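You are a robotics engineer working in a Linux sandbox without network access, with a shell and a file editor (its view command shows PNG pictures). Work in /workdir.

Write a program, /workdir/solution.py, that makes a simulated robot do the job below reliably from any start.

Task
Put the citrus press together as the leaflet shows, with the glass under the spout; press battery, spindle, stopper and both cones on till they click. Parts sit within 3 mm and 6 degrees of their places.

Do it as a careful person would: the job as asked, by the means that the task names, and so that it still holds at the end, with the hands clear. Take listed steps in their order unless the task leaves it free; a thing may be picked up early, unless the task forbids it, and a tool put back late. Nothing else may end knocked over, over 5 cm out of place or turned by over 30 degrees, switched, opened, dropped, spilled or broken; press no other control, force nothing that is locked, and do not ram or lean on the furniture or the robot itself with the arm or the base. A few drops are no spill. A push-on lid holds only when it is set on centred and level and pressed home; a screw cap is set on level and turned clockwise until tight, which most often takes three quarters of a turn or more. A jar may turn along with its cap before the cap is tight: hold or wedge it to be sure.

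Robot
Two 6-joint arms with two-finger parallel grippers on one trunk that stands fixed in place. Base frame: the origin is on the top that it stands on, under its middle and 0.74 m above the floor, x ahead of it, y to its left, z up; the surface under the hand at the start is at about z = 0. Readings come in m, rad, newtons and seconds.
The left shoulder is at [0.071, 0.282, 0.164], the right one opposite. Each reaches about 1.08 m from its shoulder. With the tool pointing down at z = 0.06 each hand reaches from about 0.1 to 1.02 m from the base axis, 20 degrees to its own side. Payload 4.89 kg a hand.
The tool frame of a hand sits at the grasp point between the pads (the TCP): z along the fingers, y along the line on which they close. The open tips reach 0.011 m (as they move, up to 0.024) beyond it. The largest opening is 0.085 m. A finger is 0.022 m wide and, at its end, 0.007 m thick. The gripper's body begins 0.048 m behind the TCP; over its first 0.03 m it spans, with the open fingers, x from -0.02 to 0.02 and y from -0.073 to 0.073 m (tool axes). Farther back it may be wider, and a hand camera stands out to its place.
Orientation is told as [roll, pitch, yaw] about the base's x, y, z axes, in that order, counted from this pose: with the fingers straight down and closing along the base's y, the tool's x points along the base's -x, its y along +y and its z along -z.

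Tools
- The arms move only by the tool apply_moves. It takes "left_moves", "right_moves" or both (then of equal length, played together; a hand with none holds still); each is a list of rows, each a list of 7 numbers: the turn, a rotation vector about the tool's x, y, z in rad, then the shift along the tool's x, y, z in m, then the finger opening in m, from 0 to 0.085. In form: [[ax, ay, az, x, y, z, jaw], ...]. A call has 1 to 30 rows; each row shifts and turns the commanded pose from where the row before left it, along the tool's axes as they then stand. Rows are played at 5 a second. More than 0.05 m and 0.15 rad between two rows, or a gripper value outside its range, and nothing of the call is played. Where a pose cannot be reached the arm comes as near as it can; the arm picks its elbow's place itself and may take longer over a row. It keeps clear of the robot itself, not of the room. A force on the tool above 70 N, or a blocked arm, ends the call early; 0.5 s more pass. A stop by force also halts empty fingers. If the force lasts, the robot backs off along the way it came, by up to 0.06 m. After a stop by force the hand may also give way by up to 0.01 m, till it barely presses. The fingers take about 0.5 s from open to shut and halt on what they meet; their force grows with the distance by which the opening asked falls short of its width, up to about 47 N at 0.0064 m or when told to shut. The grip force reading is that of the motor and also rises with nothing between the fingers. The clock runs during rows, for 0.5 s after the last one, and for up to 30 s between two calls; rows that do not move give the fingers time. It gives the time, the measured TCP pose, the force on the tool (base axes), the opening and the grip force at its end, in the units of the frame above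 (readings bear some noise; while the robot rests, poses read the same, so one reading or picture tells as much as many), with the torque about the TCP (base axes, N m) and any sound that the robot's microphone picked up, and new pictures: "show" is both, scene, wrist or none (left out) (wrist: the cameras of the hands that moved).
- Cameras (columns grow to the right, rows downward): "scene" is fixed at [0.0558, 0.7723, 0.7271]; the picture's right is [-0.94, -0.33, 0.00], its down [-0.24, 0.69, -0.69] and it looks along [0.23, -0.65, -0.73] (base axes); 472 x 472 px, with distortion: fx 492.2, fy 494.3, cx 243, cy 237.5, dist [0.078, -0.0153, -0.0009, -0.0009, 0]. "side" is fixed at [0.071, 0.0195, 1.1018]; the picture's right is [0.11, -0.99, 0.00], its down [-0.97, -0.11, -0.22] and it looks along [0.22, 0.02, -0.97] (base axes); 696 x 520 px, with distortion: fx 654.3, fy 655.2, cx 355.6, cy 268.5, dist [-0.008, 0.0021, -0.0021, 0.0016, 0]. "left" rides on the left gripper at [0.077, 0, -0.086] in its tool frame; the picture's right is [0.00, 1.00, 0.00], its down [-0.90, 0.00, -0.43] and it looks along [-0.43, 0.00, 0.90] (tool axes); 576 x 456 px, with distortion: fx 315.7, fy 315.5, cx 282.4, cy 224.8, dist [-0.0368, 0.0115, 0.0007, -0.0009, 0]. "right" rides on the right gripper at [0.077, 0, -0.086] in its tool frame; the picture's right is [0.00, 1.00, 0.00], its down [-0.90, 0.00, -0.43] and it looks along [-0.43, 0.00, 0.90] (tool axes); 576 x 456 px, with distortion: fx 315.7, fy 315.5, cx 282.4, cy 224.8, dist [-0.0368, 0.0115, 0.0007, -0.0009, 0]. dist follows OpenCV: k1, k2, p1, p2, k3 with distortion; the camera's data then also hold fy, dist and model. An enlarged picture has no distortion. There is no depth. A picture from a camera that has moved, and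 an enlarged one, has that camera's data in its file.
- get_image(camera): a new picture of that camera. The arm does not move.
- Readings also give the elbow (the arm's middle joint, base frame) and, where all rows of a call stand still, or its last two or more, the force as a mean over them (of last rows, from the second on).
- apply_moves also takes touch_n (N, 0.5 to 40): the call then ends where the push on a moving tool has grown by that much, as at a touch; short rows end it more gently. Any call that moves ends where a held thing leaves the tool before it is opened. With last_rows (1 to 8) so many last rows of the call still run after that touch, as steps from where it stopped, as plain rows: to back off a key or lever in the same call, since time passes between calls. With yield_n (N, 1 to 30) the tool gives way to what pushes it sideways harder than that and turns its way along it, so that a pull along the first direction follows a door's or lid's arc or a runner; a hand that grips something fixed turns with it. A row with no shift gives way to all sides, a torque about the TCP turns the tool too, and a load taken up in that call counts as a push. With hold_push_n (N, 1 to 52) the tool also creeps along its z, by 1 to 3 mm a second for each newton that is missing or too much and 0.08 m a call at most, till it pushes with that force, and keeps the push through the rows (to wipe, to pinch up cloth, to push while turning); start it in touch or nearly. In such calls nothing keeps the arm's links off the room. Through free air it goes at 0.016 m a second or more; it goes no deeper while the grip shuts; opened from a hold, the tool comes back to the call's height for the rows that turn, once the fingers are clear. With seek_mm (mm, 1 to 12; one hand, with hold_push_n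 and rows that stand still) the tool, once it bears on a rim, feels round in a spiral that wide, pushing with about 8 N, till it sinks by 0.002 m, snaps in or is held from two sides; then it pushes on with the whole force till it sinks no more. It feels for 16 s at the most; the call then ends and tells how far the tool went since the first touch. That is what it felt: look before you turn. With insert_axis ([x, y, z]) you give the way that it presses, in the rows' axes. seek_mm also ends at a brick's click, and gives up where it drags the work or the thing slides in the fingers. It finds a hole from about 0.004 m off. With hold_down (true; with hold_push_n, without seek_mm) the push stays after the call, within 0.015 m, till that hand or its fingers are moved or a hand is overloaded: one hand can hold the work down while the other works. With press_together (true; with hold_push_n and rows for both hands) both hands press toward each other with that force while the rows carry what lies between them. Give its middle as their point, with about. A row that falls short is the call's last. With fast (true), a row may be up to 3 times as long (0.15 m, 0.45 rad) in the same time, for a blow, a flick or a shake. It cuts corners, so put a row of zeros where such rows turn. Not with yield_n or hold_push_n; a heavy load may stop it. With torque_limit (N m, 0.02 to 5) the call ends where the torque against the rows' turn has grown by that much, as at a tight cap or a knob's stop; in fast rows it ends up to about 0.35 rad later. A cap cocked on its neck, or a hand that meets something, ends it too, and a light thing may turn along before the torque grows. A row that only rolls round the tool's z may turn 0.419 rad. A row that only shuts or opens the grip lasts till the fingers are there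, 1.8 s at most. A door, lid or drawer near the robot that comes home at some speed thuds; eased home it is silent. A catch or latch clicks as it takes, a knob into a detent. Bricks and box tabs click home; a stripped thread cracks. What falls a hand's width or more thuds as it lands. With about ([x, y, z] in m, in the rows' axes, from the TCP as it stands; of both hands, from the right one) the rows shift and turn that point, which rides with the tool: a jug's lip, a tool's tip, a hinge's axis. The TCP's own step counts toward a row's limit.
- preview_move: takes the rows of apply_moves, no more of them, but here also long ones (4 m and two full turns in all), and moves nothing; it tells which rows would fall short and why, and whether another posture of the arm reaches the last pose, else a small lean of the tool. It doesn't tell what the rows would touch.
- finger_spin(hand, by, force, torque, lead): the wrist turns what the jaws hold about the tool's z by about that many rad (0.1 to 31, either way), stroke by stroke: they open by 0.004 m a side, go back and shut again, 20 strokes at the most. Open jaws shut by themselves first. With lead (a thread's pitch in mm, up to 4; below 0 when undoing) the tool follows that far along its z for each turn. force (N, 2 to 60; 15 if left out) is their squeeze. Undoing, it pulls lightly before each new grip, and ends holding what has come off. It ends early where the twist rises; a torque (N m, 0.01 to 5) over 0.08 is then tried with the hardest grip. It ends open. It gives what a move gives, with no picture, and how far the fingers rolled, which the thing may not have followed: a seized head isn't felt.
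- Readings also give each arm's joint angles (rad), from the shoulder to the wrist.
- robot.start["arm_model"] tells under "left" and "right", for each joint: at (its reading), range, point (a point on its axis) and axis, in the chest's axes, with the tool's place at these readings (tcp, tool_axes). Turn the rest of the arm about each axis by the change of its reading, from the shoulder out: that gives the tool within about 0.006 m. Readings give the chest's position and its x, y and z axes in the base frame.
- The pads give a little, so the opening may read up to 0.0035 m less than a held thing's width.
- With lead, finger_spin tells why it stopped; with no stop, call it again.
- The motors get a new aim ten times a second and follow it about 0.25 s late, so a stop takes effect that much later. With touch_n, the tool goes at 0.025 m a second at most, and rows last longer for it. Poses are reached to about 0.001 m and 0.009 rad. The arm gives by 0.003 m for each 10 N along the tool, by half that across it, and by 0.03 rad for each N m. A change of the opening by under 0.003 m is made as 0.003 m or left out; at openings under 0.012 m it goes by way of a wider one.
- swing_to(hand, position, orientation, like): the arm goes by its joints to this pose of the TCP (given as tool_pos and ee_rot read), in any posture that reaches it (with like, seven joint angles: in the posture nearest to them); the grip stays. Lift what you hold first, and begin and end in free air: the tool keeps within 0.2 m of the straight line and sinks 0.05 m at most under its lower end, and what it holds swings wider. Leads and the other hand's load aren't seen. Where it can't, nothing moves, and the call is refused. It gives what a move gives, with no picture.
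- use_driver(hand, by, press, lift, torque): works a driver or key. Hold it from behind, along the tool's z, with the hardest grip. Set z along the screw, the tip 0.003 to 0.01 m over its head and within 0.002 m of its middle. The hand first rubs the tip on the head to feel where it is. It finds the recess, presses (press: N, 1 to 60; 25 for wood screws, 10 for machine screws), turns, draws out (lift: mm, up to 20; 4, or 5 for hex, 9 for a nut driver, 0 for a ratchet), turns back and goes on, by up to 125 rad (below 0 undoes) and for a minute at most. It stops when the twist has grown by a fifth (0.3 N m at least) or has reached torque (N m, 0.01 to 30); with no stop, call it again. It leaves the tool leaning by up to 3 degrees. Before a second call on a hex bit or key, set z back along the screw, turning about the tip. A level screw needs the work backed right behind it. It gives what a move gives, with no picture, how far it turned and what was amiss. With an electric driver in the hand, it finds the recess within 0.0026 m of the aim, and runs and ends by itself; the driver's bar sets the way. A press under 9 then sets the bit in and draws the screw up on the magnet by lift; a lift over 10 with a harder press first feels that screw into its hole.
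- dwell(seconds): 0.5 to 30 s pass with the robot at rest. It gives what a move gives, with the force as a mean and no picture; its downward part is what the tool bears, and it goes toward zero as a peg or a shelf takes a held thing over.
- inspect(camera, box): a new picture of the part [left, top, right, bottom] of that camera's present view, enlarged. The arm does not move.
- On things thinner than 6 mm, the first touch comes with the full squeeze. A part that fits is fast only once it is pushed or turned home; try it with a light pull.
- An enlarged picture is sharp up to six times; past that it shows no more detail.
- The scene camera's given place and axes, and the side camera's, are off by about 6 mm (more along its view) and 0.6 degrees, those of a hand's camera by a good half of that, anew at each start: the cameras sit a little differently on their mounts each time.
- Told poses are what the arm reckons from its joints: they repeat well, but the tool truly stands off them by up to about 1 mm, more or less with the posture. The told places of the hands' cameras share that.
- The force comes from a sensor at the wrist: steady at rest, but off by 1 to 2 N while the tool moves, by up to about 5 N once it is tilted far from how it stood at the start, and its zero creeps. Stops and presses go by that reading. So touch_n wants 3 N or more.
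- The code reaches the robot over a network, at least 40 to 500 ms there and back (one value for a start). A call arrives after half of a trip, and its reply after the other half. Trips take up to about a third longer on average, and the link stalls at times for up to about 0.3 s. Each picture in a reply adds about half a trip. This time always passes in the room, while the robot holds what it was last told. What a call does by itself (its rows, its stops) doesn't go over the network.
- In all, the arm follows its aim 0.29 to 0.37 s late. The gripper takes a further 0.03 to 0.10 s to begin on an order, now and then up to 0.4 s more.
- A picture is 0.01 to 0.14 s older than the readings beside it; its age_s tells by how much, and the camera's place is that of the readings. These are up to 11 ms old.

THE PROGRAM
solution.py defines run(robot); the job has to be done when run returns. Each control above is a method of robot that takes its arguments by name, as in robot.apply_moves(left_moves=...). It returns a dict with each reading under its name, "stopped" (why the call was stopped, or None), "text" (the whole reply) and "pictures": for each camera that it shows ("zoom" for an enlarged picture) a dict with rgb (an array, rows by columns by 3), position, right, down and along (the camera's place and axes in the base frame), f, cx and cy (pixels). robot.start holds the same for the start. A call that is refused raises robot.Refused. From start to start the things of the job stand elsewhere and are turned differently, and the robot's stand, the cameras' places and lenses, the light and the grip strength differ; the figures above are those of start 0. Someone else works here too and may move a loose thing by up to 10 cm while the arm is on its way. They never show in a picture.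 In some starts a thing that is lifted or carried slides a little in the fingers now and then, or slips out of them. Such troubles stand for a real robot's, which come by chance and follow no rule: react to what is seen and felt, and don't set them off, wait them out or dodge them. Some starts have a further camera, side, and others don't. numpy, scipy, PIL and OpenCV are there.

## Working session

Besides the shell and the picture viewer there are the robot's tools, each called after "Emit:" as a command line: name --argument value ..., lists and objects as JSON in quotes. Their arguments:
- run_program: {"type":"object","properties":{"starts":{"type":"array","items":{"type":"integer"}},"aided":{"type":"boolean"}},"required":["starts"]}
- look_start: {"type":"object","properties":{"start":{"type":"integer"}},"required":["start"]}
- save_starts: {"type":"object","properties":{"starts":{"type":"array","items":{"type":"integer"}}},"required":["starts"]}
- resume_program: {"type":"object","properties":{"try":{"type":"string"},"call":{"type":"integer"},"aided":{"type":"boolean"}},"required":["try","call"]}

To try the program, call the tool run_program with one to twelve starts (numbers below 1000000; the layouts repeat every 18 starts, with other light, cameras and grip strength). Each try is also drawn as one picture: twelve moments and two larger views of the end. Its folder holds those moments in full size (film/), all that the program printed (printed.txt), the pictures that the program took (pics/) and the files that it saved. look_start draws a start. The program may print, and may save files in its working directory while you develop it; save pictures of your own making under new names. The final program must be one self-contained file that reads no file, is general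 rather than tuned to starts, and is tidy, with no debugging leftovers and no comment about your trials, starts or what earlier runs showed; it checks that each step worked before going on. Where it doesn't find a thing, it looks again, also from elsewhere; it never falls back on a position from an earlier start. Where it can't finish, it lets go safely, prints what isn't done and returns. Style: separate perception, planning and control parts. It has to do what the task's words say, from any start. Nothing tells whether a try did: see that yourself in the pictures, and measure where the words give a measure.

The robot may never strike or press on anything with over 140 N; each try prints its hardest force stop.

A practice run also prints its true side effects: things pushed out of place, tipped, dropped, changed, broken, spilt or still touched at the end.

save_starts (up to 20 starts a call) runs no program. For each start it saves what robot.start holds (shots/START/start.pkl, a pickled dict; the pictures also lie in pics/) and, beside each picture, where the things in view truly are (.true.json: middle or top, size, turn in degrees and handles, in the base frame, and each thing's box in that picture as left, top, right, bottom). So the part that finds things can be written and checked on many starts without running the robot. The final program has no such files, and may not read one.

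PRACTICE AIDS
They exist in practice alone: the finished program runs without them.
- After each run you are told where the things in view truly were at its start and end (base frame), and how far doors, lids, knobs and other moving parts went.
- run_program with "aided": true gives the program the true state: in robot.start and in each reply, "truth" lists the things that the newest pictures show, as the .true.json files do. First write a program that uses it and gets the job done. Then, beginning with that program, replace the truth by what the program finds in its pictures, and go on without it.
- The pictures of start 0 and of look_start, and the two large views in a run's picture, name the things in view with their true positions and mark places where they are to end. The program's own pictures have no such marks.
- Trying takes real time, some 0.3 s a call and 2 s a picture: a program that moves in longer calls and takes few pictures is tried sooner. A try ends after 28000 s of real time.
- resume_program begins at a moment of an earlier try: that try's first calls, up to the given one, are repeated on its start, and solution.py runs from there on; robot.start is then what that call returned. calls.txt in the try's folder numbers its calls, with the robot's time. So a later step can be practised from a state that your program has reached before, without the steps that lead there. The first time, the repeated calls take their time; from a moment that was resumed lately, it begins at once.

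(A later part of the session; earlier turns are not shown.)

```bash
cd /workdir/runs; sed -n '/===== small cone/,/===== large/p' 042_start112/log.txt | grep -v " @$" | grep -v " base 0" | cut -c1-110 | head -40; echo; sed -n '/===== stopper/,/===== sieve/p' 042_start113/log.txt | grep -v " @$" | grep -v " base 0" | cut -c1-130
```

```text
 842  1908 ===== small cone
 849  1928 close look 0.78 [ 228.9 -303.4    8.4] tilt 0.0 yaw 0.0 d[-0.4  0.9  1.3] r[ 0. -0.  0.]
 849  1928 plan left 1.4 w42 open 57 tilt 8/8 seat
 853  1938 pre-grasp 0.86 d[-0.3 -0.3 -0.1] r[0. 0. 0.]
 858  1946 DROP 10 14 [ 275.3 -113.3  186.1] tilt 1.8 yaw 89.7
 858  1946 SETBACK dropped 
 868  1961 search 0.00 [0. 0. 0.] tilt 0.0 yaw 0.0
 868  1961 SETBACK it isn't to be seen 
 905  2025 small cone 0.00 [0. 0. 0.] tilt 0.0 yaw 0.0
 905  2025 glass 0.30 [194.2 626.   80.8] tilt 146.6 yaw 90.0
 915  2071 search 0.00 [0. 0. 0.] tilt 0.0 yaw 0.0
 924  2092 search 0.00 [0. 0. 0.] tilt 0.0 yaw 0.0
 934  2112 search 0.00 [0. 0. 0.] tilt 0.0 yaw 0.0
 943  2128 search 0.00 [ 318.7 -399.5   22.5] tilt 117.1 yaw -73.3
 953  2149 search 0.00 [0. 0. 0.] tilt 0.0 yaw 0.0
 962  2165 search 0.00 [0. 0. 0.] tilt 0.0 yaw 0.0
 962  2165 SETBACK it isn't to be seen 
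 999  2232 small cone 0.00 [0. 0. 0.] tilt 0.0 yaw 0.0
1009  2258 search 0.00 [0. 0. 0.] tilt 0.0 yaw 0.0
1018  2279 search 0.00 [0. 0. 0.] tilt 0.0 yaw 0.0
1028  2298 search 0.00 [0. 0. 0.] tilt 0.0 yaw 0.0
1037  2314 search 0.00 [ 316.7 -398.5   23.7] tilt 120.7 yaw -70.4
1047  2334 search 0.00 [0. 0. 0.] tilt 0.0 yaw 0.0
1056  2351 search 0.00 [0. 0. 0.] tilt 0.0 yaw 0.0
1056  2351 SETBACK it isn't to be seen 
1093  2417 small cone 0.00 [0. 0. 0.] tilt 0.0 yaw 0.0
1093  2417 glass 0.27 [302.5 -69.2 135.2] tilt 68.8 yaw 139.3
1103  2460 search 0.00 [0. 0. 0.] tilt 0.0 yaw 0.0
1113  2485 search 0.00 [0. 0. 0.] tilt 0.0 yaw 0.0
1123  2504 search 0.00 [0. 0. 0.] tilt 0.0 yaw 0.0
1132  2520 search 0.00 [ 319.  -399.8   22.4] tilt 111.1 yaw -74.8
1142  2540 search 0.00 [0. 0. 0.] tilt 0.0 yaw 0.0
1151  2557 search 0.00 [0. 0. 0.] tilt 0.0 yaw 0.0
1151  2557 SETBACK it isn't to be seen 
1188  2624 small cone 0.00 [0. 0. 0.] tilt 0.0 yaw 0.0
1188  2624 glass 0.49 [174.  625.9  80.8] tilt 146.7 yaw 90.0
1198  2670 search 0.00 [0. 0. 0.] tilt 0.0 yaw 0.0
1207  2691 search 0.00 [0. 0. 0.] tilt 0.0 yaw 0.0
1217  2711 search 0.00 [0. 0. 0.] tilt 0.0 yaw 0.0
1226  2726 search 0.00 [ 321.8 -396.4   21.2] tilt 102.7 yaw -19.3

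 456   988 ===== stopper
 463  1009 close look 0.88 [207.   25.4   1. ] tilt 0.0 yaw -0.0 d[-0.2  0.6  0.9] r[-0.  0. -0.]
 463  1009 plan right 1.7 w20 open 35 tilt 0/0 seat
 467  1019 pre-grasp 0.95 d[-0.1 -0.3 -0.1] r[0. 0. 0.]
 472  1027 DROP 3 4 [192.5 -92.1 173. ] tilt 0.1 yaw -27.4
 472  1027 SETBACK dropped 
 482  1048 search 0.03 [ 195.1 -103.9   45. ] tilt 180.0 yaw 0.1
 482  1048 SETBACK it isn't to be seen 
 520  1119 stopper 0.42 [ 195.2 -104.4   12. ] tilt 0.0 yaw -0.0
 526  1154 settled 0.14 [ 194.9 -103.7   12.3] tilt 0.0 yaw -0.0
 526  1154 close look 0.08 [ 194.9 -103.7   12.3] tilt 0.0 yaw -0.0 d[-0.3  0.7  0.3] r[ 0. -0. -0.]
 526  1154 SETBACK it isn't where it was 
 536  1176 search 0.05 [ 195.2 -104.    45.1] tilt 180.0 yaw 0.8
 536  1176 SETBACK it isn't to be seen 
 574  1248 stopper 0.34 [ 195.2 -105.    11.3] tilt 0.0 yaw -0.0
 580  1285 settled 0.17 [ 194.8 -103.9   12.5] tilt 0.0 yaw -0.0
 580  1285 close look 0.13 [189.6 -98.5  14.9] tilt 23.4 yaw -60.3 d[-5.5  6.5  3.7] r[  7.1  23.4 -58.3]
 580  1285 SETBACK it isn't where it was 
 590  1306 search 0.05 [ 194.9 -103.8   45.3] tilt 180.0 yaw 0.5
 590  1306 SETBACK it isn't to be seen 
 628  1375 stopper 0.35 [ 194.5 -106.2   12.2] tilt 5.9 yaw -0.1
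 637  1421 settled 0.11 [ 195.  -103.8   12.5] tilt 0.0 yaw 0.0
 637  1421 close look 0.08 [ 195.  -103.8   12.5] tilt 0.0 yaw 0.0 d[0.5 2.4 0.3] r[ 5.7 -1.7 -0. ]
 637  1421 SETBACK it isn't where it was 
 647  1442 search 0.06 [ 194.8 -104.1   44.9] tilt 180.0 yaw 1.0
 647  1442 SETBACK it isn't to be seen 
 647  1442 FAILED stopper
 647  1442 ===== sieve
```

```bash
cd /workdir; ls; ls dev; cat dev/build.sh; wc -l dev/s*.py
```

```text
dev
pics
runs
shots
solution.py
start0
a.py
a2.py
build.sh
bx.py
cal.py
cal8.pkl
data.py
dev.py
drop.py
ed.py
ex1.py
ex2.py
ex3.py
fails.py
falls.pkl
fing.py
fl.py
gs.py
h.py
lib0.py
load.py
m1.py
m2.py
meas.py
mkfall.py
mkfall2.py
mont.py
mounts.pkl
old
opt.py
r
rz.py
s1_geometry.py
s2_parts.py
s3_perception.py
s4_planning.py
s5_control.py
s6_scout.py
s7_job.py
scores.py
sv.py
t.py
t2.py
t3.py
t4.py
t5.py
t7.py
t8.py
vm.py
why.py
x1.py
#!/bin/bash
# build.sh: dev build; build.sh RUN:CALL:[last part][:?] ...: dev build for resuming (? marks the one whose call is a picture); FINAL=1 build.sh: without the DEV lines
cd /workdir/dev
if [ -n "$FINAL" ]; then cat s[1-9]*_*.py | grep -v '# DEV$' > ../solution.py; else cat s[1-9]*_*.py dev.py $X > ../solution.py; fi
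if [ -n "$1" ]; then L=""; for a in "$@"; do IFS=: read r c p q <<< "$a"; d=$(ls -d /workdir/runs/*$r* | head -1); L="$L('$d', $c, '$p', '$q'), "; done; sed -i "s|_RESUME = None  # RESUME|_RESUME = [$L]|" ../solution.py; fi
python3 -m py_compile ../solution.py && wc -l ../solution.py; rm -rf ../__pycache__
   311 dev/s1_geometry.py
   284 dev/s2_parts.py
   647 dev/s3_perception.py
   562 dev/s4_planning.py
   156 dev/s5_control.py
   187 dev/s6_scout.py
   379 dev/s7_job.py
    10 dev/scores.py
     5 dev/sv.py
  2541 total
```

```bash
cd /workdir; cat dev/s3_perception.py
```

```text
# ======================================================================================
# Perception: pictures of the hand cameras, and shapes fitted to their edges
# ======================================================================================

def ramp(values, start, end):
    return np.clip((values - start) / (end - start), 0, 1)


# How much a pixel is of a colour, from its log brightness and its log red and log blue over green.
TINTS = {
    "red": lambda light, r, b: ramp(r + b, 0.15, 0.55),
    "yellow": lambda light, r, b: ramp(b, -0.5, -0.75) * ramp(r + 0.31 * b, 0.06, -0.06),
    "orange": lambda light, r, b: ramp(b, -0.5, -0.7) * ramp(r + 0.31 * b, -0.06, 0.06),
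    "blue": lambda light, r, b: ramp(b - r, 0.36, 0.56),
    "dark": lambda light, r, b: ramp(light - np.median(light), 0.3, -0.3) * ramp(b - r, 0.56, 0.36),
    "plain": lambda light, r, b: ramp(b - r, -0.34, -0.16),
}


def sample(image, pixels):
    """The image's values at an array of pixel places."""
    flat = np.float32(pixels).reshape(-1, pixels.shape[-2], 2)
    values = cv2.remap(image, flat, None, cv2.INTER_LINEAR, borderMode=cv2.BORDER_REPLICATE)
    return values.reshape(*pixels.shape[:-1], *image.shape[2:])


def edge_energy(tensor, normals):
    """From a structure tensor: the squared contrast across an edge with this normal, and along it."""
    nx, ny = normals[..., 0], normals[..., 1]
    across = tensor[..., 0] * nx * nx + 2 * tensor[..., 1] * nx * ny + tensor[..., 2] * ny * ny
    return across, tensor[..., 0] + tensor[..., 2] - across


class Mount:
    """How a hand's camera truly sits on the tool."""

    def __init__(self):
        self.pose = CAMERA_MOUNT
        self.anchored = False

    def anchor(self, view):
        """Shift the camera so that it sees the open fingers' pads where they are."""
        axes = view.pose[:3, :3]
        starts = [Fit(shifted(view.tool, along * MM * axes[:, 2]), 0) for along in (0, -7, 7)]
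        found = best_fit(PAD_EDGES, starts, [view], freedom((3, 3, 4), (0.3, 0.3, 0.3), axes))
        log("pads", found.score, change(frame(), inv(view.tool) @ found.pose))  # DEV
        if found.score > 0.65:
            self.pose, self.anchored = inv(found.pose) @ view.pose, True

    def align(self, views):
        """Turn the camera about the pads so that the rays to matching features meet."""
        finder, matcher = cv2.SIFT_create(2500, contrastThreshold=0.012), cv2.BFMatcher()
        features = []
        for view in views:
            points, codes = finder.detectAndCompute(cv2.cvtColor(view.rgb, cv2.COLOR_RGB2GRAY), view.open_area)
            if len(points) > 10:
                pixels = np.array([point.pt for point in points]) - 0.25
                features.append((view, np.c_[(pixels - view.centre) / view.focal, np.ones(len(pixels))], codes))

        def meet(mount, a, b, rays_a, rays_b):
            a, b = a.tool @ mount, b.tool @ mount
            rays_a, rays_b = rays_a @ a[:3, :3].T, rays_b @ b[:3, :3].T
            sides = np.stack([rays_a, -rays_b, unit(np.cross(rays_a, rays_b))], 2)
            lengths = np.linalg.inv(sides) @ (b[:3, 3] - a[:3, 3])
            return lengths[:, 2] / MM, a[:3, 3] + rays_a * lengths[:, :1]

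        pairs = []
        for k, (a, rays_a, codes_a) in enumerate(features):
            for b, rays_b, codes_b in features[:k]:
                found = [m for m, n in matcher.knnMatch(codes_a, codes_b, 2) if m.distance < 0.75 * n.distance]
                if len(found) >= 6 and gap(a.tool, b.tool)[0] > 0.03:
                    first, second = rays_a[[m.queryIdx for m in found]], rays_b[[m.trainIdx for m in found]]
                    misses, places = meet(self.pose, a, b, first, second)
                    keep = np.flatnonzero((np.abs(misses) < 12) & (np.abs(places[:, 2] - 0.05) < 0.08))[:80]
                    pairs.append((a, b, first[keep], second[keep]))
        if sum(len(pair[2]) for pair in pairs) < 30:
            return

        def mount(v):
            return shifted(turned(self.pose, v[3:] * 0.006, PAD_EDGES.middle), v[:3] * 3 * MM * (not self.anchored))

        def misfit(v, scale):
            misses = np.concatenate([meet(mount(v), *pair)[0] for pair in pairs])
            return np.r_[np.sign(misses) * np.sqrt(np.log1p((misses / scale) ** 2)), 2 * v]

        state = np.zeros(6)
        for scale in (3.0, 1.0):
            state = least_squares(misfit, state, args=(scale,)).x
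        log("align", np.median(np.abs(misfit(state, 1.0))), change(CAMERA_MOUNT, mount(state)))  # DEV
        self.pose = mount(state)


@dataclass
class Outline:
    """Where a shape's edges should lie in a picture."""
    places: np.ndarray
    pixels: np.ndarray
    normals: np.ndarray         # outward, in the picture
    outward: np.ndarray         # the same directions in space
    grain: np.ndarray           # the size of a pixel there
    owners: np.ndarray


class View:
    """An undistorted picture of a hand's camera. masked: what rides with the tool and hides the view."""

    BINS = 8

    def __init__(self, picture, mount, tool, masked):
        self.rgb, self.mount = np.ascontiguousarray(picture["rgb"]), mount
        self.focal, self.centre = picture["f"], np.array([picture["cx"], picture["cy"]])
        self.size = np.array(self.rgb.shape[1::-1])
        self.tool, self.masked = tool, masked
        self.tint_maps, self.widened = {}, {}

    @property
    def pose(self):
        return self.tool @ self.mount.pose

    def project(self, points):
        local = apply(inv(self.pose), points)
        depth = np.maximum(local[..., 2:], 0.01)
        return local[..., :2] / depth * self.focal + self.centre, depth[..., 0]

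    def index(self, pixels):
        """Where pixels lie in a flattened picture; those outside go to its border."""
        columns, rows = (np.clip(pixels[..., k] + 0.5, 0, self.size[k] - 1).astype(np.int32) for k in (0, 1))
        return rows * int(self.size[0]) + columns

    def shows(self, pixels):
        """Which pixels are in the picture and not on the fingers."""
        return self.open_area.ravel()[self.index(pixels)] > 0

    def covered_by(self, things):
        """The pixels that these shapes, taken solid by solid as convex, may cover."""
        mask = np.zeros(self.rgb.shape[:2], np.uint8)
        for shape, pose in things:
            for solid in shape.solids:
                pixels = np.clip(self.project(apply(pose, solid.corners()))[0], -1e4, 1e4)
                cv2.fillConvexPoly(mask, cv2.convexHull(pixels.astype(np.int32)), 255)
        return mask

    @cached_property
    def open_area(self):
        return np.pad(255 - self.covered_by(self.masked)[4:-4, 4:-4], 4)

    def unexplained(self, known):
        """The open part of the picture that none of the known things covers."""
        return (self.open_area > 0) & (cv2.dilate(self.covered_by(known), None, iterations=2) == 0)

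    def unlined(self, known):
        """The open part of the picture, but for the edges of the known things."""
        lines = np.zeros(self.rgb.shape[:2], np.uint8)
        for shape, pose in known:
            others = [thing for thing in known if thing[0] is not shape]
            lines.flat[self.index(self.outline(shape, pose, MM, others).pixels)] = 1
        return (self.open_area > 0) & (cv2.dilate(lines, None, iterations=3) == 0)

    @cached_property
    def tensor(self):
        tone = cv2.GaussianBlur(np.log(np.float32(self.rgb) + 25), (0, 0), 0.7)
        light = tone.mean(2, keepdims=True)
        tone = np.concatenate([light, 1.2 * (tone - light)], 2)
        dx, dy = (cv2.Scharr(tone, -1, *order, scale=1 / 32) for order in ((1, 0), (0, 1)))
        tensor = np.stack([(dx * dx).sum(2), (dx * dy).sum(2), (dy * dy).sum(2)], 2)
        return tensor / (4 * np.median(tensor[..., 0] + tensor[..., 2]) + 2e-5)

    @cached_property
    def responses(self):
        """For each direction of the normal, how plainly an edge runs within a few pixels."""
        tensor, layers = cv2.GaussianBlur(self.tensor, (0, 0), 1.0), []
        for angle in np.arange(self.BINS) * np.pi / self.BINS:
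            across, along = edge_energy(tensor, np.float32([math.cos(angle), math.sin(angle)]))
            layer = np.maximum(across - 2 * along, 0) / (across + along + 1)
            layers.append(cv2.GaussianBlur(cv2.dilate(layer, np.ones((3, 3))), (0, 0), 1.0))
        return np.uint8(255 * np.array(layers))

    def responses_within(self, radius):
        """The responses, with edges counting that many pixels farther off."""
        if radius not in self.widened:
            disc = cv2.getStructuringElement(cv2.MORPH_ELLIPSE, (2 * radius + 1,) * 2)
            self.widened[radius] = np.array([cv2.blur(cv2.dilate(layer, disc), disc.shape) for layer in self.responses])
        return self.widened[radius]

    @cached_property
    def colours(self):
        tone = np.log(cv2.GaussianBlur(np.float32(self.rgb), (0, 0), 1.0) + 6)
        return tone.mean(2), tone[..., 0] - tone[..., 1], tone[..., 2] - tone[..., 1]

    @cached_property
    def gleam(self):
        """How much each pixel lies on a narrow streak that is whiter than what lies beside it."""
        size = int(np.clip(0.016 * self.focal * -self.pose[2, 2] / self.pose[2, 3], 7, 61))
        blue = np.log(cv2.GaussianBlur(np.float32(self.rgb[..., 2]), (0, 0), size / 16) + 6)
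        disc = cv2.getStructuringElement(cv2.MORPH_ELLIPSE, (size, size))
        return cv2.dilate(ramp(cv2.morphologyEx(blue, cv2.MORPH_TOPHAT, disc), 0.1, 0.35), np.ones((size // 4,) * 2))

    def tint(self, name):
        if name not in self.tint_maps:
            self.tint_maps[name] = np.float32(TINTS[name](*self.colours))
        return self.tint_maps[name]

    def outline(self, shape, pose, spacing, hiders=()):
        eye = self.pose[:3, 3]
        places, tangents, normals, owners = shape.outline(apply(inv(pose), eye), spacing)
        places, tangents, normals = apply(pose, places), tangents @ pose[:3, :3].T, normals @ pose[:3, :3].T
        pixels, depth = self.project(places)
        keep = self.shows(pixels)
        for other, at in hiders:
            rays, centre = unit(eye - places), apply(at, other.middle) - places
            near = np.flatnonzero(keep & (np.linalg.norm(np.cross(rays, centre), axis=1) < other.radius))
            if len(near):
                lifted = places[near] + 1.0 * MM * rays[near] + 0.3 * MM * normals[near]
                keep[near] = ~other.hides(apply(inv(at), lifted), apply(inv(at), eye))
        outward = unit(np.cross(tangents, places - eye))
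        outward *= np.where((outward * normals).sum(1) < 0, -1, 1)[:, None]
        across = unit(self.project(places + 0.1 * MM * outward)[0] - pixels)
        return Outline(*(a[keep] for a in (places, pixels, across, outward, depth / self.focal, owners)))

    def colour_match(self, shape, outline, pixels, offset):
        """How well the colours on both sides of edges at pixels (..., outline points, 2) suit the shape."""
        match = np.ones(pixels.shape[:-1], np.float32)
        steps = outline.normals * np.maximum(offset / outline.grain, 2.5)[:, None]
        for owner, name in enumerate(shape.tints):
            own = outline.owners == owner
            if own.any():
                inner, outer = (sample(self.tint(name), pixels[..., own, :] + s * steps[own]) for s in (-1, 1))
                match[..., own] = 0.1 + 0.9 * np.maximum(inner - 0.6 * outer, 0)
        return match

    def support(self, shape, outline, pixels, slack=0.0):
        """How well the edges of a shape show at pixels (..., outline points, 2), or within slack of them."""
        responses = self.responses_within(min(2 * round(slack / outline.grain.mean() / 2), 12))
        bins = np.round(np.arctan2(*outline.normals.T[::-1]) / np.pi * self.BINS).astype(int) % self.BINS
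        values = responses.ravel()[self.index(pixels) + bins * responses[0].size] / np.float32(255)
        return values * self.colour_match(shape, outline, pixels, 2.5 * MM + slack) if shape.tints else values

    def edges_near(self, shape, outline, reach, most=6):
        """The strongest edges across each outline point: their offsets outward, and their strengths."""
        steps = np.arange(-1 - math.ceil(reach / outline.grain.min() / 0.7), 0)
        steps = 0.7 * np.r_[steps, 0, -steps[::-1]]
        pixels = outline.pixels + steps[:, None, None] * outline.normals
        sideways = 1.5 * outline.normals[:, ::-1] * [1, -1]
        tensor = sum(sample(self.tensor, pixels + s * sideways) for s in (-1, 0, 1)) / 3
        across, along = edge_energy(tensor, outline.normals)
        before, here, after = np.sqrt(np.maximum([across[:-2], across[1:-1], across[2:]], 0))
        strength = (np.maximum(across - 2 * along, 0) / (across + along + 1))[1:-1]
        strength *= (here >= before) & (here > after) & self.shows(pixels[1:-1])
        if not shape.flutes:            # fluted flanks take on the colour of what is round them
            strength *= self.colour_match(shape, outline, pixels[1:-1], MM)
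        offsets = steps[1:-1, None] + 0.35 * (before - after) / np.minimum(before - 2 * here + after, -1e-6)
        best = np.argsort(-strength, axis=0)[:most]
        return (np.take_along_axis(offsets, best, 0) * outline.grain).T, np.take_along_axis(strength, best, 0).T


@dataclass
class Fit:
    pose: np.ndarray
    score: float                # the share of the outline that lies on edges
    count: int = 0              # how many outline points were in view

    @property
    def merit(self):
        """The score, lowered where little of the outline was in view."""
        return self.score * self.count / (self.count + 60)


def freedom(shift, turn, axes=np.eye(3)):
    """How far a pose may be off (one sigma) along and about these axes, as columns of twists."""
    twists = np.zeros((6, 6))
    twists[:3, :3], twists[3:, 3:] = axes * np.array(shift) * MM, axes * np.radians(turn)
    return twists[:, np.abs(twists).sum(0) > 0]


def fit(shape, start, views, twists, hiders=()):
    """The pose near start at which the shape's outline lies best on the edges of the views."""
    middle = apply(start, shape.middle)
    spacing = np.clip(shape.radius / 14, 1 * MM, 8 * MM)
    sway = (np.linalg.norm(twists[:3], axis=0) + shape.radius * np.linalg.norm(twists[3:], axis=0)).max()
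    free = twists.shape[1]
    state = np.zeros(free + 2 * len(views))     # the pose, then a slight shift of each picture
    random = np.random.default_rng(0)
    score, count = 0.0, 0

    def posed():
        twist = twists @ state[:free]
        return shifted(turned(start, twist[3:], middle), twist[:3])

    for reach, scatter in ((min(2 * sway, 16 * MM), 0.9), (min(sway, 5 * MM), 0.25), (1.5 * MM, 0)):
        pose, reach, blocks = posed(), max(reach, 1.5 * MM), []
        for k, view in enumerate(views):
            outline = view.outline(shape, pose, spacing, hiders)
            if len(outline.places) > 5:
< truncated lines 296-356 >
...+ np.float32(view.centre)[:, None, None], 0, 2)
            counts = mask.ravel()[view.index(pixels)]
            total += (view.support(shape, outline, pixels, slack) * counts).sum(1)
            count, most = count + counts.sum(1), max(most, len(outline.places))
        scores = total / (count + most + 10)
        found.append(Fit(shifted(pose, shifts[scores.argmax()]), scores.max()))
    return sorted(found, key=lambda f: -f.score)


def distinct(fits, shape, apart, most):
    """The best fits that lie apart from each other."""
    kept = []
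    for one in sorted(fits, key=lambda f: -f.score):
        middle = apply(one.pose, shape.middle)
        if len(kept) < most and all(np.linalg.norm(middle - apply(k.pose, shape.middle)) > apart for k in kept):
            kept.append(one)
    return kept


def grid(area, step):
    """Places on the table that cover area = (x from, x to, y from, y to)."""
    xs, ys = (np.arange(a + step / 2, b + step / 2, step) for a, b in (area[:2], area[2:]))
    return np.stack([*np.meshgrid(xs, ys, indexing="ij"), np.zeros((len(xs), len(ys)))], 2)


def peaks(views, layers, area, height, size, most):
    """The places at a height where the views agree that their layers are high over a patch of this size."""
    step = 3 * MM
    places = grid(area, step) + height * Z
    total, count = np.zeros(places.shape[:2]), np.zeros(places.shape[:2])
    for view, layer in zip(views, layers):
        pixels = view.project(places)[0]
        shown = view.shows(pixels)
        total += np.sqrt(cv2.GaussianBlur(sample(layer, pixels) * shown, (0, 0), size / 3 / step)) * shown
        count += shown
    level = cv2.GaussianBlur(total / (count + 0.7), (0, 0), 1.5)
    tops = (level == cv2.dilate(level, np.ones((11, 11)))) & (level > max(0.4 * level.max(), 0.03))
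    return list(places[tops][np.argsort(-level[tops])][:most])


def resting(shape, axes, place, floor):
    """The pose with these axes that is centred over place and has its lowest point on the floor."""
    origin = place - axes[:, 2] * shape.middle[2]
    return frame([*origin[:2], floor - (shape.points @ axes[2]).min()], axes)


def rest_axes(part, tilts, step):
    """The ways a part can lie on a level top with its axis at these tilts, every step degrees round."""
    angles = []
    for tilt in tilts:
        upright = tilt in (0, 180)
        span = 360 if not upright else 360 // part.symmetry if part.symmetry else 1
        rolls = (0,) if upright or not part.symmetry else (0, 90) if part.symmetry == 2 else (180, 135, 225)
        angles += product(rolls, [tilt], range(0, span, step))
    return list(Rotation.from_euler("zyz", angles, degrees=True).as_matrix()) if angles else []


TABLE = (0.0, 0.7, -0.68, 0.74)         # x from, x to, y from, y to
LAID_OUT = (0.07, 0.58, -0.66, 0.62)    # the part of it where things stand unless they have rolled away
GROUND = 6 * MM                         # near enough the height of the table, the boards and the base's foot
LEVEL = freedom((3, 3, 2), (0, 0, 5))
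ASKEW = freedom((3, 3, 3), (9, 9, 7))
SURE = 0.27                             # the least score at which a fit is believed
CERTAIN = 0.6                           # a score that no other way of lying is likely to beat


def around(place, reach):
    """The part of the table within reach of a place."""
    middle = np.clip(place[:2], TABLE[::2], TABLE[1::2])
    return np.clip(np.repeat(middle, 2) + [-reach, reach] * 2, np.repeat(TABLE[::2], 2), np.repeat(TABLE[1::2], 2))


def scan(shape, views, area, floor, yaws=(0,), most=4, tile=0.088, masks=None):
    """The likeliest poses of an upright shape anywhere in the area."""
    poses = [resting(shape, rot(math.radians(yaw) * Z), place, floor)
             for place in grid(area, tile).reshape(-1, 3) for yaw in yaws]
    return distinct(sweep(shape, poses, views, tile / 2, 4 * MM, masks), shape, shape.radius / 2, most)


def best_fit(shape, starts, views, twists, hiders=()):
    fits = [fit(shape, start.pose, views, twists, hiders) for start in starts]
    return max(fits, key=lambda f: f.score, default=Fit(frame(), 0.0))


def find_base(views):
    body = Shape(*BASE.solids[1:4])
    poses = [rough.pose @ frame(axes=rot(yaw * Z))
             for rough in scan(body, views, LAID_OUT, body.low[2], most=2) for yaw in np.radians(range(0, 360, 10))]
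    return best_fit(BASE, sweep(BASE, poses, views, 3 * MM)[:3], views, LEVEL)


def find_boards(views, known):
    starts = scan(BOARD, views, (0.22, 0.44, -0.52, 0.5), 0, yaws=(-9, -3, 3, 9), tile=0.11)
    fits = distinct([fit(BOARD, s.pose, views, LEVEL, known) for s in starts], BOARD, 0.25, 2)
    return [f.pose for f in fits if f.score > SURE]


def in_the_open(shape, pose, views, masks):
    """The share of a shape that lies in the masks of the views, in the view where that is greatest."""
    points = apply(pose, shape.points)
    return max(mask.flat[view.index(view.project(points)[0])].mean() for view, mask in zip(views, masks))


def find_sockets(views, known, boards):
    masks = [view.unexplained(known) for view in views]
    starts = [start for board in boards
              for start in scan(SOCKET, views, around(board[:3, 3], 0.13), BOARD_TOP, most=6, masks=masks)]
    fits = [fit(SOCKET, start.pose, views, LEVEL) for start in starts]
    fits = [f for f in fits if f.score > SURE and in_the_open(SOCKET, f.pose, views, masks) > 0.8]
    return [f.pose for f in distinct(fits, SOCKET, 0.03, 2)]


def find_leaflet(views, known):
    poses = [frame(place, rot(math.radians(yaw) * Z)) @ LEAFLET_UPRIGHT
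             for place in grid((0.41, 0.62, -0.3, 0.3), 0.1).reshape(-1, 3) for yaw in (-8, -4, 0, 4, 8)]
    found = best_fit(LEAFLET, sweep(LEAFLET, poses, views, 0.05, 4 * MM)[:4], views, LEVEL, known)
    return found.pose if found.score > SURE else None


def find_right_end(views):
    """How far to the right the table's wood is seen to go."""
    places = grid((0.2, 0.56, -0.9, -0.5), 0.01)
    wood, seen = np.zeros((2, places.shape[1]))
    for view in views:
        pixels = view.project(places)[0]
        seen += view.shows(pixels).sum(0)
        wood += (view.shows(pixels) & (sample(view.tint("plain"), pixels) < 0.5)).sum(0)
    return places[0, (seen >= 8) & (wood > 0.85 * seen), 1].min(initial=-0.5)


def settle(part, start, views, hiders=()):
    """Fit a loose part closely; it is taken to lie level unless a tilt fits clearly better."""
    askew = fit(part.shape, start, views, ASKEW, hiders)
    up = askew.pose[2, :3]
    options = [axes[2] for axes in rest_axes(part, part.rests + part.stopovers + (180,), 360)]
    if part.symmetry == 2:
        options += [option * [-1, -1, 1] for option in options]
    elif not part.symmetry:
        options = [[*(unit(up[:2]) * math.hypot(*option[:2])), option[2]] for option in options]
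    nearest = max(options, key=lambda option: up @ option)
    levelled = turned(askew.pose, turn_between(askew.pose[:3, :3] @ nearest, Z), apply(askew.pose, part.shape.middle))
    level = fit(part.shape, levelled, views, LEVEL, hiders)
    return askew if askew.score > 1.08 * level.score else level


def turned_to_spout(part, found, views, hiders):
    """The fit of a round part with a spout, turned about its axis to where the views show that."""
    bowl, spout = Shape(part.shape.solids[0]), Shape(*part.shape.solids[1:])
    starts = [found.pose @ frame(axes=rot(angle * Z)) for angle in np.radians(range(0, 360, 8))]
    fits = [fit(spout, start, views, freedom((0.7, 4, 0.7), (0, 0, 2), start[:3, :3]), [*hiders, (bowl, found.pose)])
            for start in starts]
    merits = [f.merit for f in fits]
    log("spout", merits[0], max(merits), 8 * np.argmax(merits), max(merits[4:-3]))  # DEV
    if max(merits) < 1.2 * merits[0]:
        return found
    angle = heading(apply(inv(found.pose) @ fits[np.argmax(merits)].pose, spout.middle))
    return fit(part.shape, found.pose @ frame(axes=rot(angle * Z)), views, freedom((1, 1, 1), (1, 1, 1)), hiders)


def gleams(points, views, masks):
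    """Whether most of these points gleam, as far as they lie in the masks of the views."""
    indices = [view.index(view.project(points)[0]) for view in views]
    values = np.concatenate([view.gleam.flat[k][mask.flat[k]] for view, mask, k in zip(views, masks, indices)])
    return values.sum() > 0.6 * len(values)


def likely_places(part, views, known, masks, area, floor, size):
    """Where in the area the views show a part's colour, its gleam or else many edges."""
    shape = part.shape
    if shape.tints:
        alike = [k for k in known if k[0] is LEAFLET or k[0].tints[:1] == shape.tints[:1]]
        layers = [view.tint(shape.tints[0]) * (view.covered_by(alike) == 0) for view in views]
    else:
        layers = [np.float32(view.gleam if part.shiny else (view.responses.max(0) / 255) ** 3) * mask
                  for view, mask in zip(views, masks)]
    return peaks(views, layers, area, floor + min(part.height, size) / 2, size, 3 if shape.tints else 8)


def find_part(part, views, known):
    """The best guess at a part that lies on the table as it is usually laid out."""
    shape = part.shape
    masks = None if shape.tints else [view.unexplained(known) for view in views]
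    places = likely_places(part, views, known, masks, LAID_OUT, GROUND, 0.022)
    if part.rests[0] == 0:
        scanned = scan(shape, views, LAID_OUT, GROUND, masks=masks) if masks else []
        places = ([f.pose[:3, 3] for f in scanned] + places)[:4]

    def plausible(pose):
        return (abs(apply(pose, shape.points)[:, 2].min() - GROUND) < 11 * MM
                and (masks is None or in_the_open(shape, pose, views, masks) > 0.6)
                and (not part.shiny or gleams(apply(pose, along_line(0 * Z, part.height * Z, 3 * MM)), views, masks)))

    starts, best = [], Fit(frame(), 0.0)
    for place, tilt in product(places, part.rests):
        poses = [resting(shape, axes, place, GROUND) for axes in rest_axes(part, [tilt], 15)]
        starts += sweep(shape, poses, views, 15 * MM, masks=masks)[:2]
    starts = sorted((f for f in starts if plausible(f.pose)), key=lambda f: -f.score)
    for start in starts[:5]:
        if start.score > 0.6 * starts[0].score:
            found = settle(part, start.pose, views, known)
            found.score += 0.1 * part.shiny
            if found.score > best.score and plausible(found.pose):
                best = found
    return best


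def steadiness(shape, pose, things):
    """A weight for a pose: high where the table or these things bear the shape, low where nothing even props it."""
    points = apply(pose, shape.points)
    room = clearances(points, np.zeros(len(points)), things)
    if abs(room.min()) < 6 * MM:
        if polygon_distance(apply(pose, shape.middle)[None, :2], hull(points[room < 6 * MM]))[0] < 5 * MM:
            return 1.2
    return 0.9 if (room < np.minimum(points[:, 2], 0.015)).any() else 0.6


class Search:
    """A search for a part that may lie any way up. Its fits are scored by the edges that nothing known accounts for.

    known: the things that may hide it. boards: their poses.
    """

    def __init__(self, part, views, known, boards):
        self.part, self.views, self.known = part, views, known
        self.body = replace(part, shape=Shape(part.shape.solids[0]), symmetry=0) if part.symmetry == 1 else part
        self.things = known + [(BOARD, pose) for pose in boards]
        self.unlined = [view.unlined(self.things) for view in views]
        self.best = Fit(frame(), 0.0)

    @cached_property
    def ways(self):
        """Axes that cover all the ways in which the part may lie or lean."""
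        part, found = self.body, []
        steady = {*part.rests, *part.upsets}
        for tilt in [*steady, *(t for t in range(0, 181, 20) if all(abs(t - other) > 9 for other in steady))]:
            if tilt <= 90 or not part.turns_over:
                count = 18 if part.symmetry else max(round(18 * math.sin(math.radians(tilt))), 1)
                found += rest_axes(part, [tilt], 360 // count)
        return found

    def evidence(self, pose):
        shape, total, count = self.body.shape, 0.0, 120
        for view, mask in zip(self.views, self.unlined):
            outline = view.outline(shape, pose, max(shape.radius / 14, MM), self.known)
            counts = mask.ravel()[view.index(outline.pixels)]
            if counts.any():
                total += view.support(shape, outline, outline.pixels, shape.flutes)[counts].sum()
                count += counts.sum()
        return total / count * steadiness(shape, pose, self.things)

    def consider(self, pose, bias=1.0):
        self.best = max(self.best, Fit(pose, bias * self.evidence(pose)), key=lambda f: f.score)

    def refine(self, start):
        rough = fit(self.body.shape, start, self.views, freedom((4, 4, 5), (11, 11, 11)), self.known)
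        self.consider(settle(self.body, rough.pose, self.views, self.known).pose)

    def try_places(self, places, masks):
        """Try every way of lying near each of these places, which are at the heights of their floors."""
        shape, starts = self.body.shape, []
        reach = 0.02 if shape.tints else 0.04
        for place in places:
            poses = [resting(shape, axes, place, place[2]) for axes in self.ways]
            starts += sweep(shape, poses, self.views, reach, 4 * MM, masks, shape.radius / 14)[:4]
        for start in sorted(starts, key=lambda f: -f.score)[:10]:
            self.refine(start.pose)

    def on_table(self, area):
        shape = self.body.shape
        masks = self.unlined if shape.tints else [mask & view.unexplained(self.known)
                                                  for view, mask in zip(self.views, self.unlined)]
        size = 0.022 if shape.tints or self.part.shiny else shape.radius
        places = likely_places(self.body, self.views, self.known, masks, area, GROUND, size)
        self.try_places([np.array([*place[:2], GROUND]) for place in places], masks)

    def on_top(self, middles):
        """Look round the middles of raised floors."""
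        places = middles
        if self.body.shape.tints:
            places = [np.array([*place[:2], middle[2]]) for middle in middles for place in
                      likely_places(self.body, self.views, self.known, None, around(middle, 0.05), middle[2], 0.022)]
        self.try_places(places, self.unlined)


def misplacement(part, pose):
    """How far a part at a pose in the base's frame is off its seat: sideways, upward, and by what angle."""
    if part.turns_over and pose[2, 2] < 0:
        pose = pose @ frame(part.height * Z, DOWN)
    offset = apply(pose, part.height / 2 * Z) - part.height / 2 * Z - np.array(part.seat) * MM
    span = 2 * np.pi / max(part.symmetry, 1)
    twist = abs((heading(pose[:3, 0]) + span / 2) % span - span / 2) if part.symmetry else 0.0
    return math.hypot(*offset[:2]), offset[2], math.degrees(math.hypot(angle_between(pose[:3, 2], Z), twist))
```

```bash
cd /workdir; cat dev/s6_scout.py
```

```text
# ======================================================================================
# Looking round: where to take pictures, and what they tell of the table
# ======================================================================================

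# Where the left camera looks for an overview: y of the target, azimuth, elevation, distance.
STATIONS = ((0.26, 180, 85, 0.48), (0.26, 105, 73, 0.47), (0.26, 265, 62, 0.47), (0.26, 180, 106, 0.48),
            (0.0, 180, 80, 0.48), (0.0, 92, 60, 0.47))
OUTSKIRTS = np.array([(0.57, 0.38), (0.57, -0.36), (0.3, 0.6), (0.3, -0.54), (0.12, 0.0)])     # beyond the overview
SEARCH_ORDER = ("small cone", "large cone", "battery", "seal ring", "stopper", "collector", "sieve", "drip dish",
                "dust cover", "spindle", "glass")


class Scout:
    def __init__(self, rig, world):
        self.rig, self.world = rig, world
        self.surveys = 0
        self.missed = set()             # the parts that the last survey didn't find for sure

    def overview(self, hand):
        """Wide pictures of one half of the table and its middle, from other places each time."""
        arm, side, views = self.rig.take_turn(hand), 1 if hand == "left" else -1, []
        veer, nearer = ((0, 0), (25, 0.05), (-25, 0.08))[self.surveys % 3]
        for y, azimuth, elevation, distance in STATIONS:
            target = np.array([0.32, y if side > 0 or not y else -y - 0.07, 0])
            tool = looking_at(target, side * math.radians(azimuth + veer), math.radians(elevation), distance - nearer)
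            if self.rig.planner.posture_slack(hand, tool, self.world.obstacles())[1][0] > 0:
                self.rig.go(arm, tool, JAW_MAX)
                views.append(arm.look_wide())
                if not arm.mount.anchored and not arm.load:
                    arm.mount.anchor(arm.look(apply(arm.pose, PAD_EDGES.points), fingers_masked=False))
        if not self.surveys:
            arm.mount.align(views)
        return views

    def survey(self):
        """Look over the whole table and bring all that is known of it up to date."""
        world = self.world
        views = [view for hand in HANDS for view in self.overview(hand)]
        keep(views, "survey")  # DEV
        self.surveys += 1
        base = Fit(frame(), 0.0) if world.base is None else fit(BASE, world.base, views, LEVEL, world.hiders(BASE))
        if base.score < 1.5 * SURE:
            base = max(base, find_base(views), key=lambda f: f.score)
        log("base", base.score, where(base.pose))  # DEV
        if base.score < SURE:
            raise Setback("the base isn't to be seen")
        world.base = base.pose
        world.boards = find_boards(views, world.press())
        world.leaflet = find_leaflet(views, world.press())
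        world.right_end = min([world.right_end, find_right_end(views) + 0.012]
                              + [board[1, 3] - 0.36 for board in world.boards])
        earlier, world.loose, self.missed = world.loose, {}, set()
        for name, pose in earlier.items():
            found = settle(PART[name], pose, views, world.hiders())
            if found.score > 1.25 * SURE:
                world.loose[name] = found.pose
        held = self.rig.loaded.load.part.name if self.rig.loaded else None
        for name in SEARCH_ORDER:
            if name == "spindle":
                world.sockets = []
                world.sockets = find_sockets(views, world.hiders(), world.boards)
            if name != held and name not in world.loose and name not in world.fitted:
                found = find_part(PART[name], views, world.hiders())
                if self.surveys > 1 or found.score < 1.25 * SURE:
                    found = self.find_fallen(PART[name], views, LAID_OUT, found.pose)
                log(name, found.score, where(found.pose))  # DEV
                if found.score > 0.7 * SURE:
                    world.note(PART[name], found.pose)
                if found.score < 1.25 * SURE:
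                    self.missed.add(name)
        world.current = True

    def new_search(self, part, views, guess=None):
        search = Search(part, views, [*self.world.hiders(part.shape), (PEDESTALS, frame())], self.world.boards)
        if guess is not None:
            search.consider(guess, 1.1)
        return search

    def find_fallen(self, part, views, area, guess=None):
        """The best guess at a part that may lie any way up in an area: on the table, in its seat or on things."""
        search = self.new_search(part, views, guess)
        search.on_table(area)
        if search.best.score < CERTAIN:
            if part is self.world.next_part:
                for share in (0, 0.5, 1):
                    search.refine(shifted(seat_pose(part, self.world.base), share * part.entry * MM * Z))
            search.on_top([place for place in self.world.floors(part) if area[2] < place[1] < area[3]])
        return search.best

    def examine(self, arm, shape, pose, count=2, distance=0.19):
        """Close pictures of a shape from different sides, which hold it however it is turned about its axis."""
        views, points = [], np.concatenate([shape.points @ rot(k * np.pi / 2 * Z) for k in range(4)])
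        for tool in self.rig.planner.viewpoints(arm.hand, arm.joints, shape, pose, count, distance + shape.radius / 2,
                                                self.world.hiders(shape)):
            self.rig.go(arm, tool, JAW_MAX)
            views.append(arm.look(apply(pose, points)))
        return views

    def measure(self, arm, part, pose):
        """Look closely at a loose part. Unless it plainly lies as thought, other ways of lying are tried."""
        usual = min(abs(math.degrees(angle_between(pose[:3, 2], Z)) - tilt) for tilt in part.rests) < 4
        views, hiders = self.examine(arm, part.shape, pose, 2 if usual else 3), self.world.hiders(part.shape)
        found = settle(part, pose, views, hiders)
        if views and (found.score < CERTAIN or not usual):
            search = self.new_search(part, views, found.pose)
            search.on_top([np.array([*apply(pose, part.shape.middle)[:2], apply(pose, part.shape.points)[:, 2].min()])])
            log("settled", found.score, where(found.pose))  # DEV
            found = search.best
        if part.symmetry == 1:
            found = turned_to_spout(part, found, views, hiders)
        log("close look", found.score, where(found.pose), change(pose, found.pose))  # DEV
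        snap(views, [(part.shape, found.pose)], part.name + " look")  # DEV
        return found

    def search(self, arm, part, place):
        """Look for a part round the place where it last was. Tells whether it was found."""
        views = self.examine(arm, Shape(cylinder(140, 0, 40)), frame([*place[:2], 0]), 3, 0.26)
        found = self.find_fallen(part, views, around(place, 0.2))
        log("search", found.score, where(found.pose))  # DEV
        snap(views, [(part.shape, found.pose)], part.name + " search")  # DEV
        if found.score > 1.2 * SURE:
            self.world.note(part, found.pose)
        return found.score > 1.2 * SURE

    def search_outskirts(self, part, near):
        """Look for a part round the edges of the table, the nearest first. Tells whether it was found."""
        self.missed.discard(part.name)
        places = sorted(OUTSKIRTS, key=lambda place: np.linalg.norm(place - near[:2]))
        return any(self.search(self.rig.take_turn(HANDS[int(place[1] < 0)]), part, place) for place in places)

    def follow_base(self, views, hiders=()):
        """Measure the base anew in pictures that show some of it."""
        world = self.world
        found = refit(BASE, shifted(world.base, -world.base[2, 3] * Z), views, freedom((1.5, 1.5, 0.4), (0, 0, 0.7)),
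                      freedom((6, 6, 0), (0, 0, 4)), [*world.hiders(BASE), *hiders])
        log("base", found.score, found.count, change(world.base, found.pose))  # DEV
        if found.count > 20 and found.score < 0.7 * SURE:
            world.current = False
            raise Setback("the base isn't where it was")
        world.base = found.pose

    def follow_load(self, arm, view):
        """Measure anew how the part lies in the fingers."""
        load = arm.load
        found = find_held(load.part.shape, [load.in_tool, load.grasped], view, self.world.hiders())
        log("in hand", found.score, found.count, change(load.in_tool, inv(view.tool) @ found.pose))  # DEV
        seen = found.score > 0.7 * SURE
        if not arm.grips(load.transfer.grip) and (arm.squeeze < 3 or not seen):
            snap([view], [(load.part.shape, found.pose)], "lost")  # DEV
            arm.load = None
            raise Setback("it is no longer in the hand")
        if seen:
            load.in_tool = inv(view.tool) @ found.pose

    def seat(self, part, views, hiders):
        """The part's seat, centred on the part that takes it as the views show that."""
        world = self.world
        self.follow_base(views, hiders)
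        seat = seat_pose(part, world.base)
        if part.onto == "base":
            return seat
        taker = PART[part.onto]
        found = fit(taker.shape, world.base @ world.fitted[taker.name], views, freedom((1, 1, 0.5), (0, 0, 1)),
                    [*world.hiders(taker.shape), *hiders])
        log(taker.name, found.score, found.count, change(world.base @ world.fitted[taker.name], found.pose))  # DEV
        if found.score > SURE:
            seat[:2, 3] = apply(found.pose, (np.array(part.seat) - taker.seat) * MM)[:2]
        return seat

    def check_fitted(self, arm, part):
        """Measure how a part sits on the press. Tells whether it is there at all."""
        world = self.world
        seat = frame(np.array(part.seat) * MM)
        shown = Shape(cylinder(max(part.shape.radius / MM, 45), 0, part.height / MM), clear=(0,))
        views = self.examine(arm, shown, world.base @ seat)
        self.follow_base(views)
        hiders = world.hiders(part.shape)
        found = refit(part.shape, world.base @ world.fitted[part.name], views, freedom((1, 1, 2), (1, 1, 2)),
                      freedom((4, 4, 6), (7, 7, 5)), hiders)
        if part.symmetry == 1:
            found = turned_to_spout(part, found, views, hiders)
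        world.fitted[part.name] = inv(world.base) @ found.pose
        log("seated", found.score, where(world.fitted[part.name]))  # DEV
        snap(views, [(part.shape, found.pose), (BASE, world.base)], part.name + " seated")  # DEV
        return found.score > 1.15 * SURE
```

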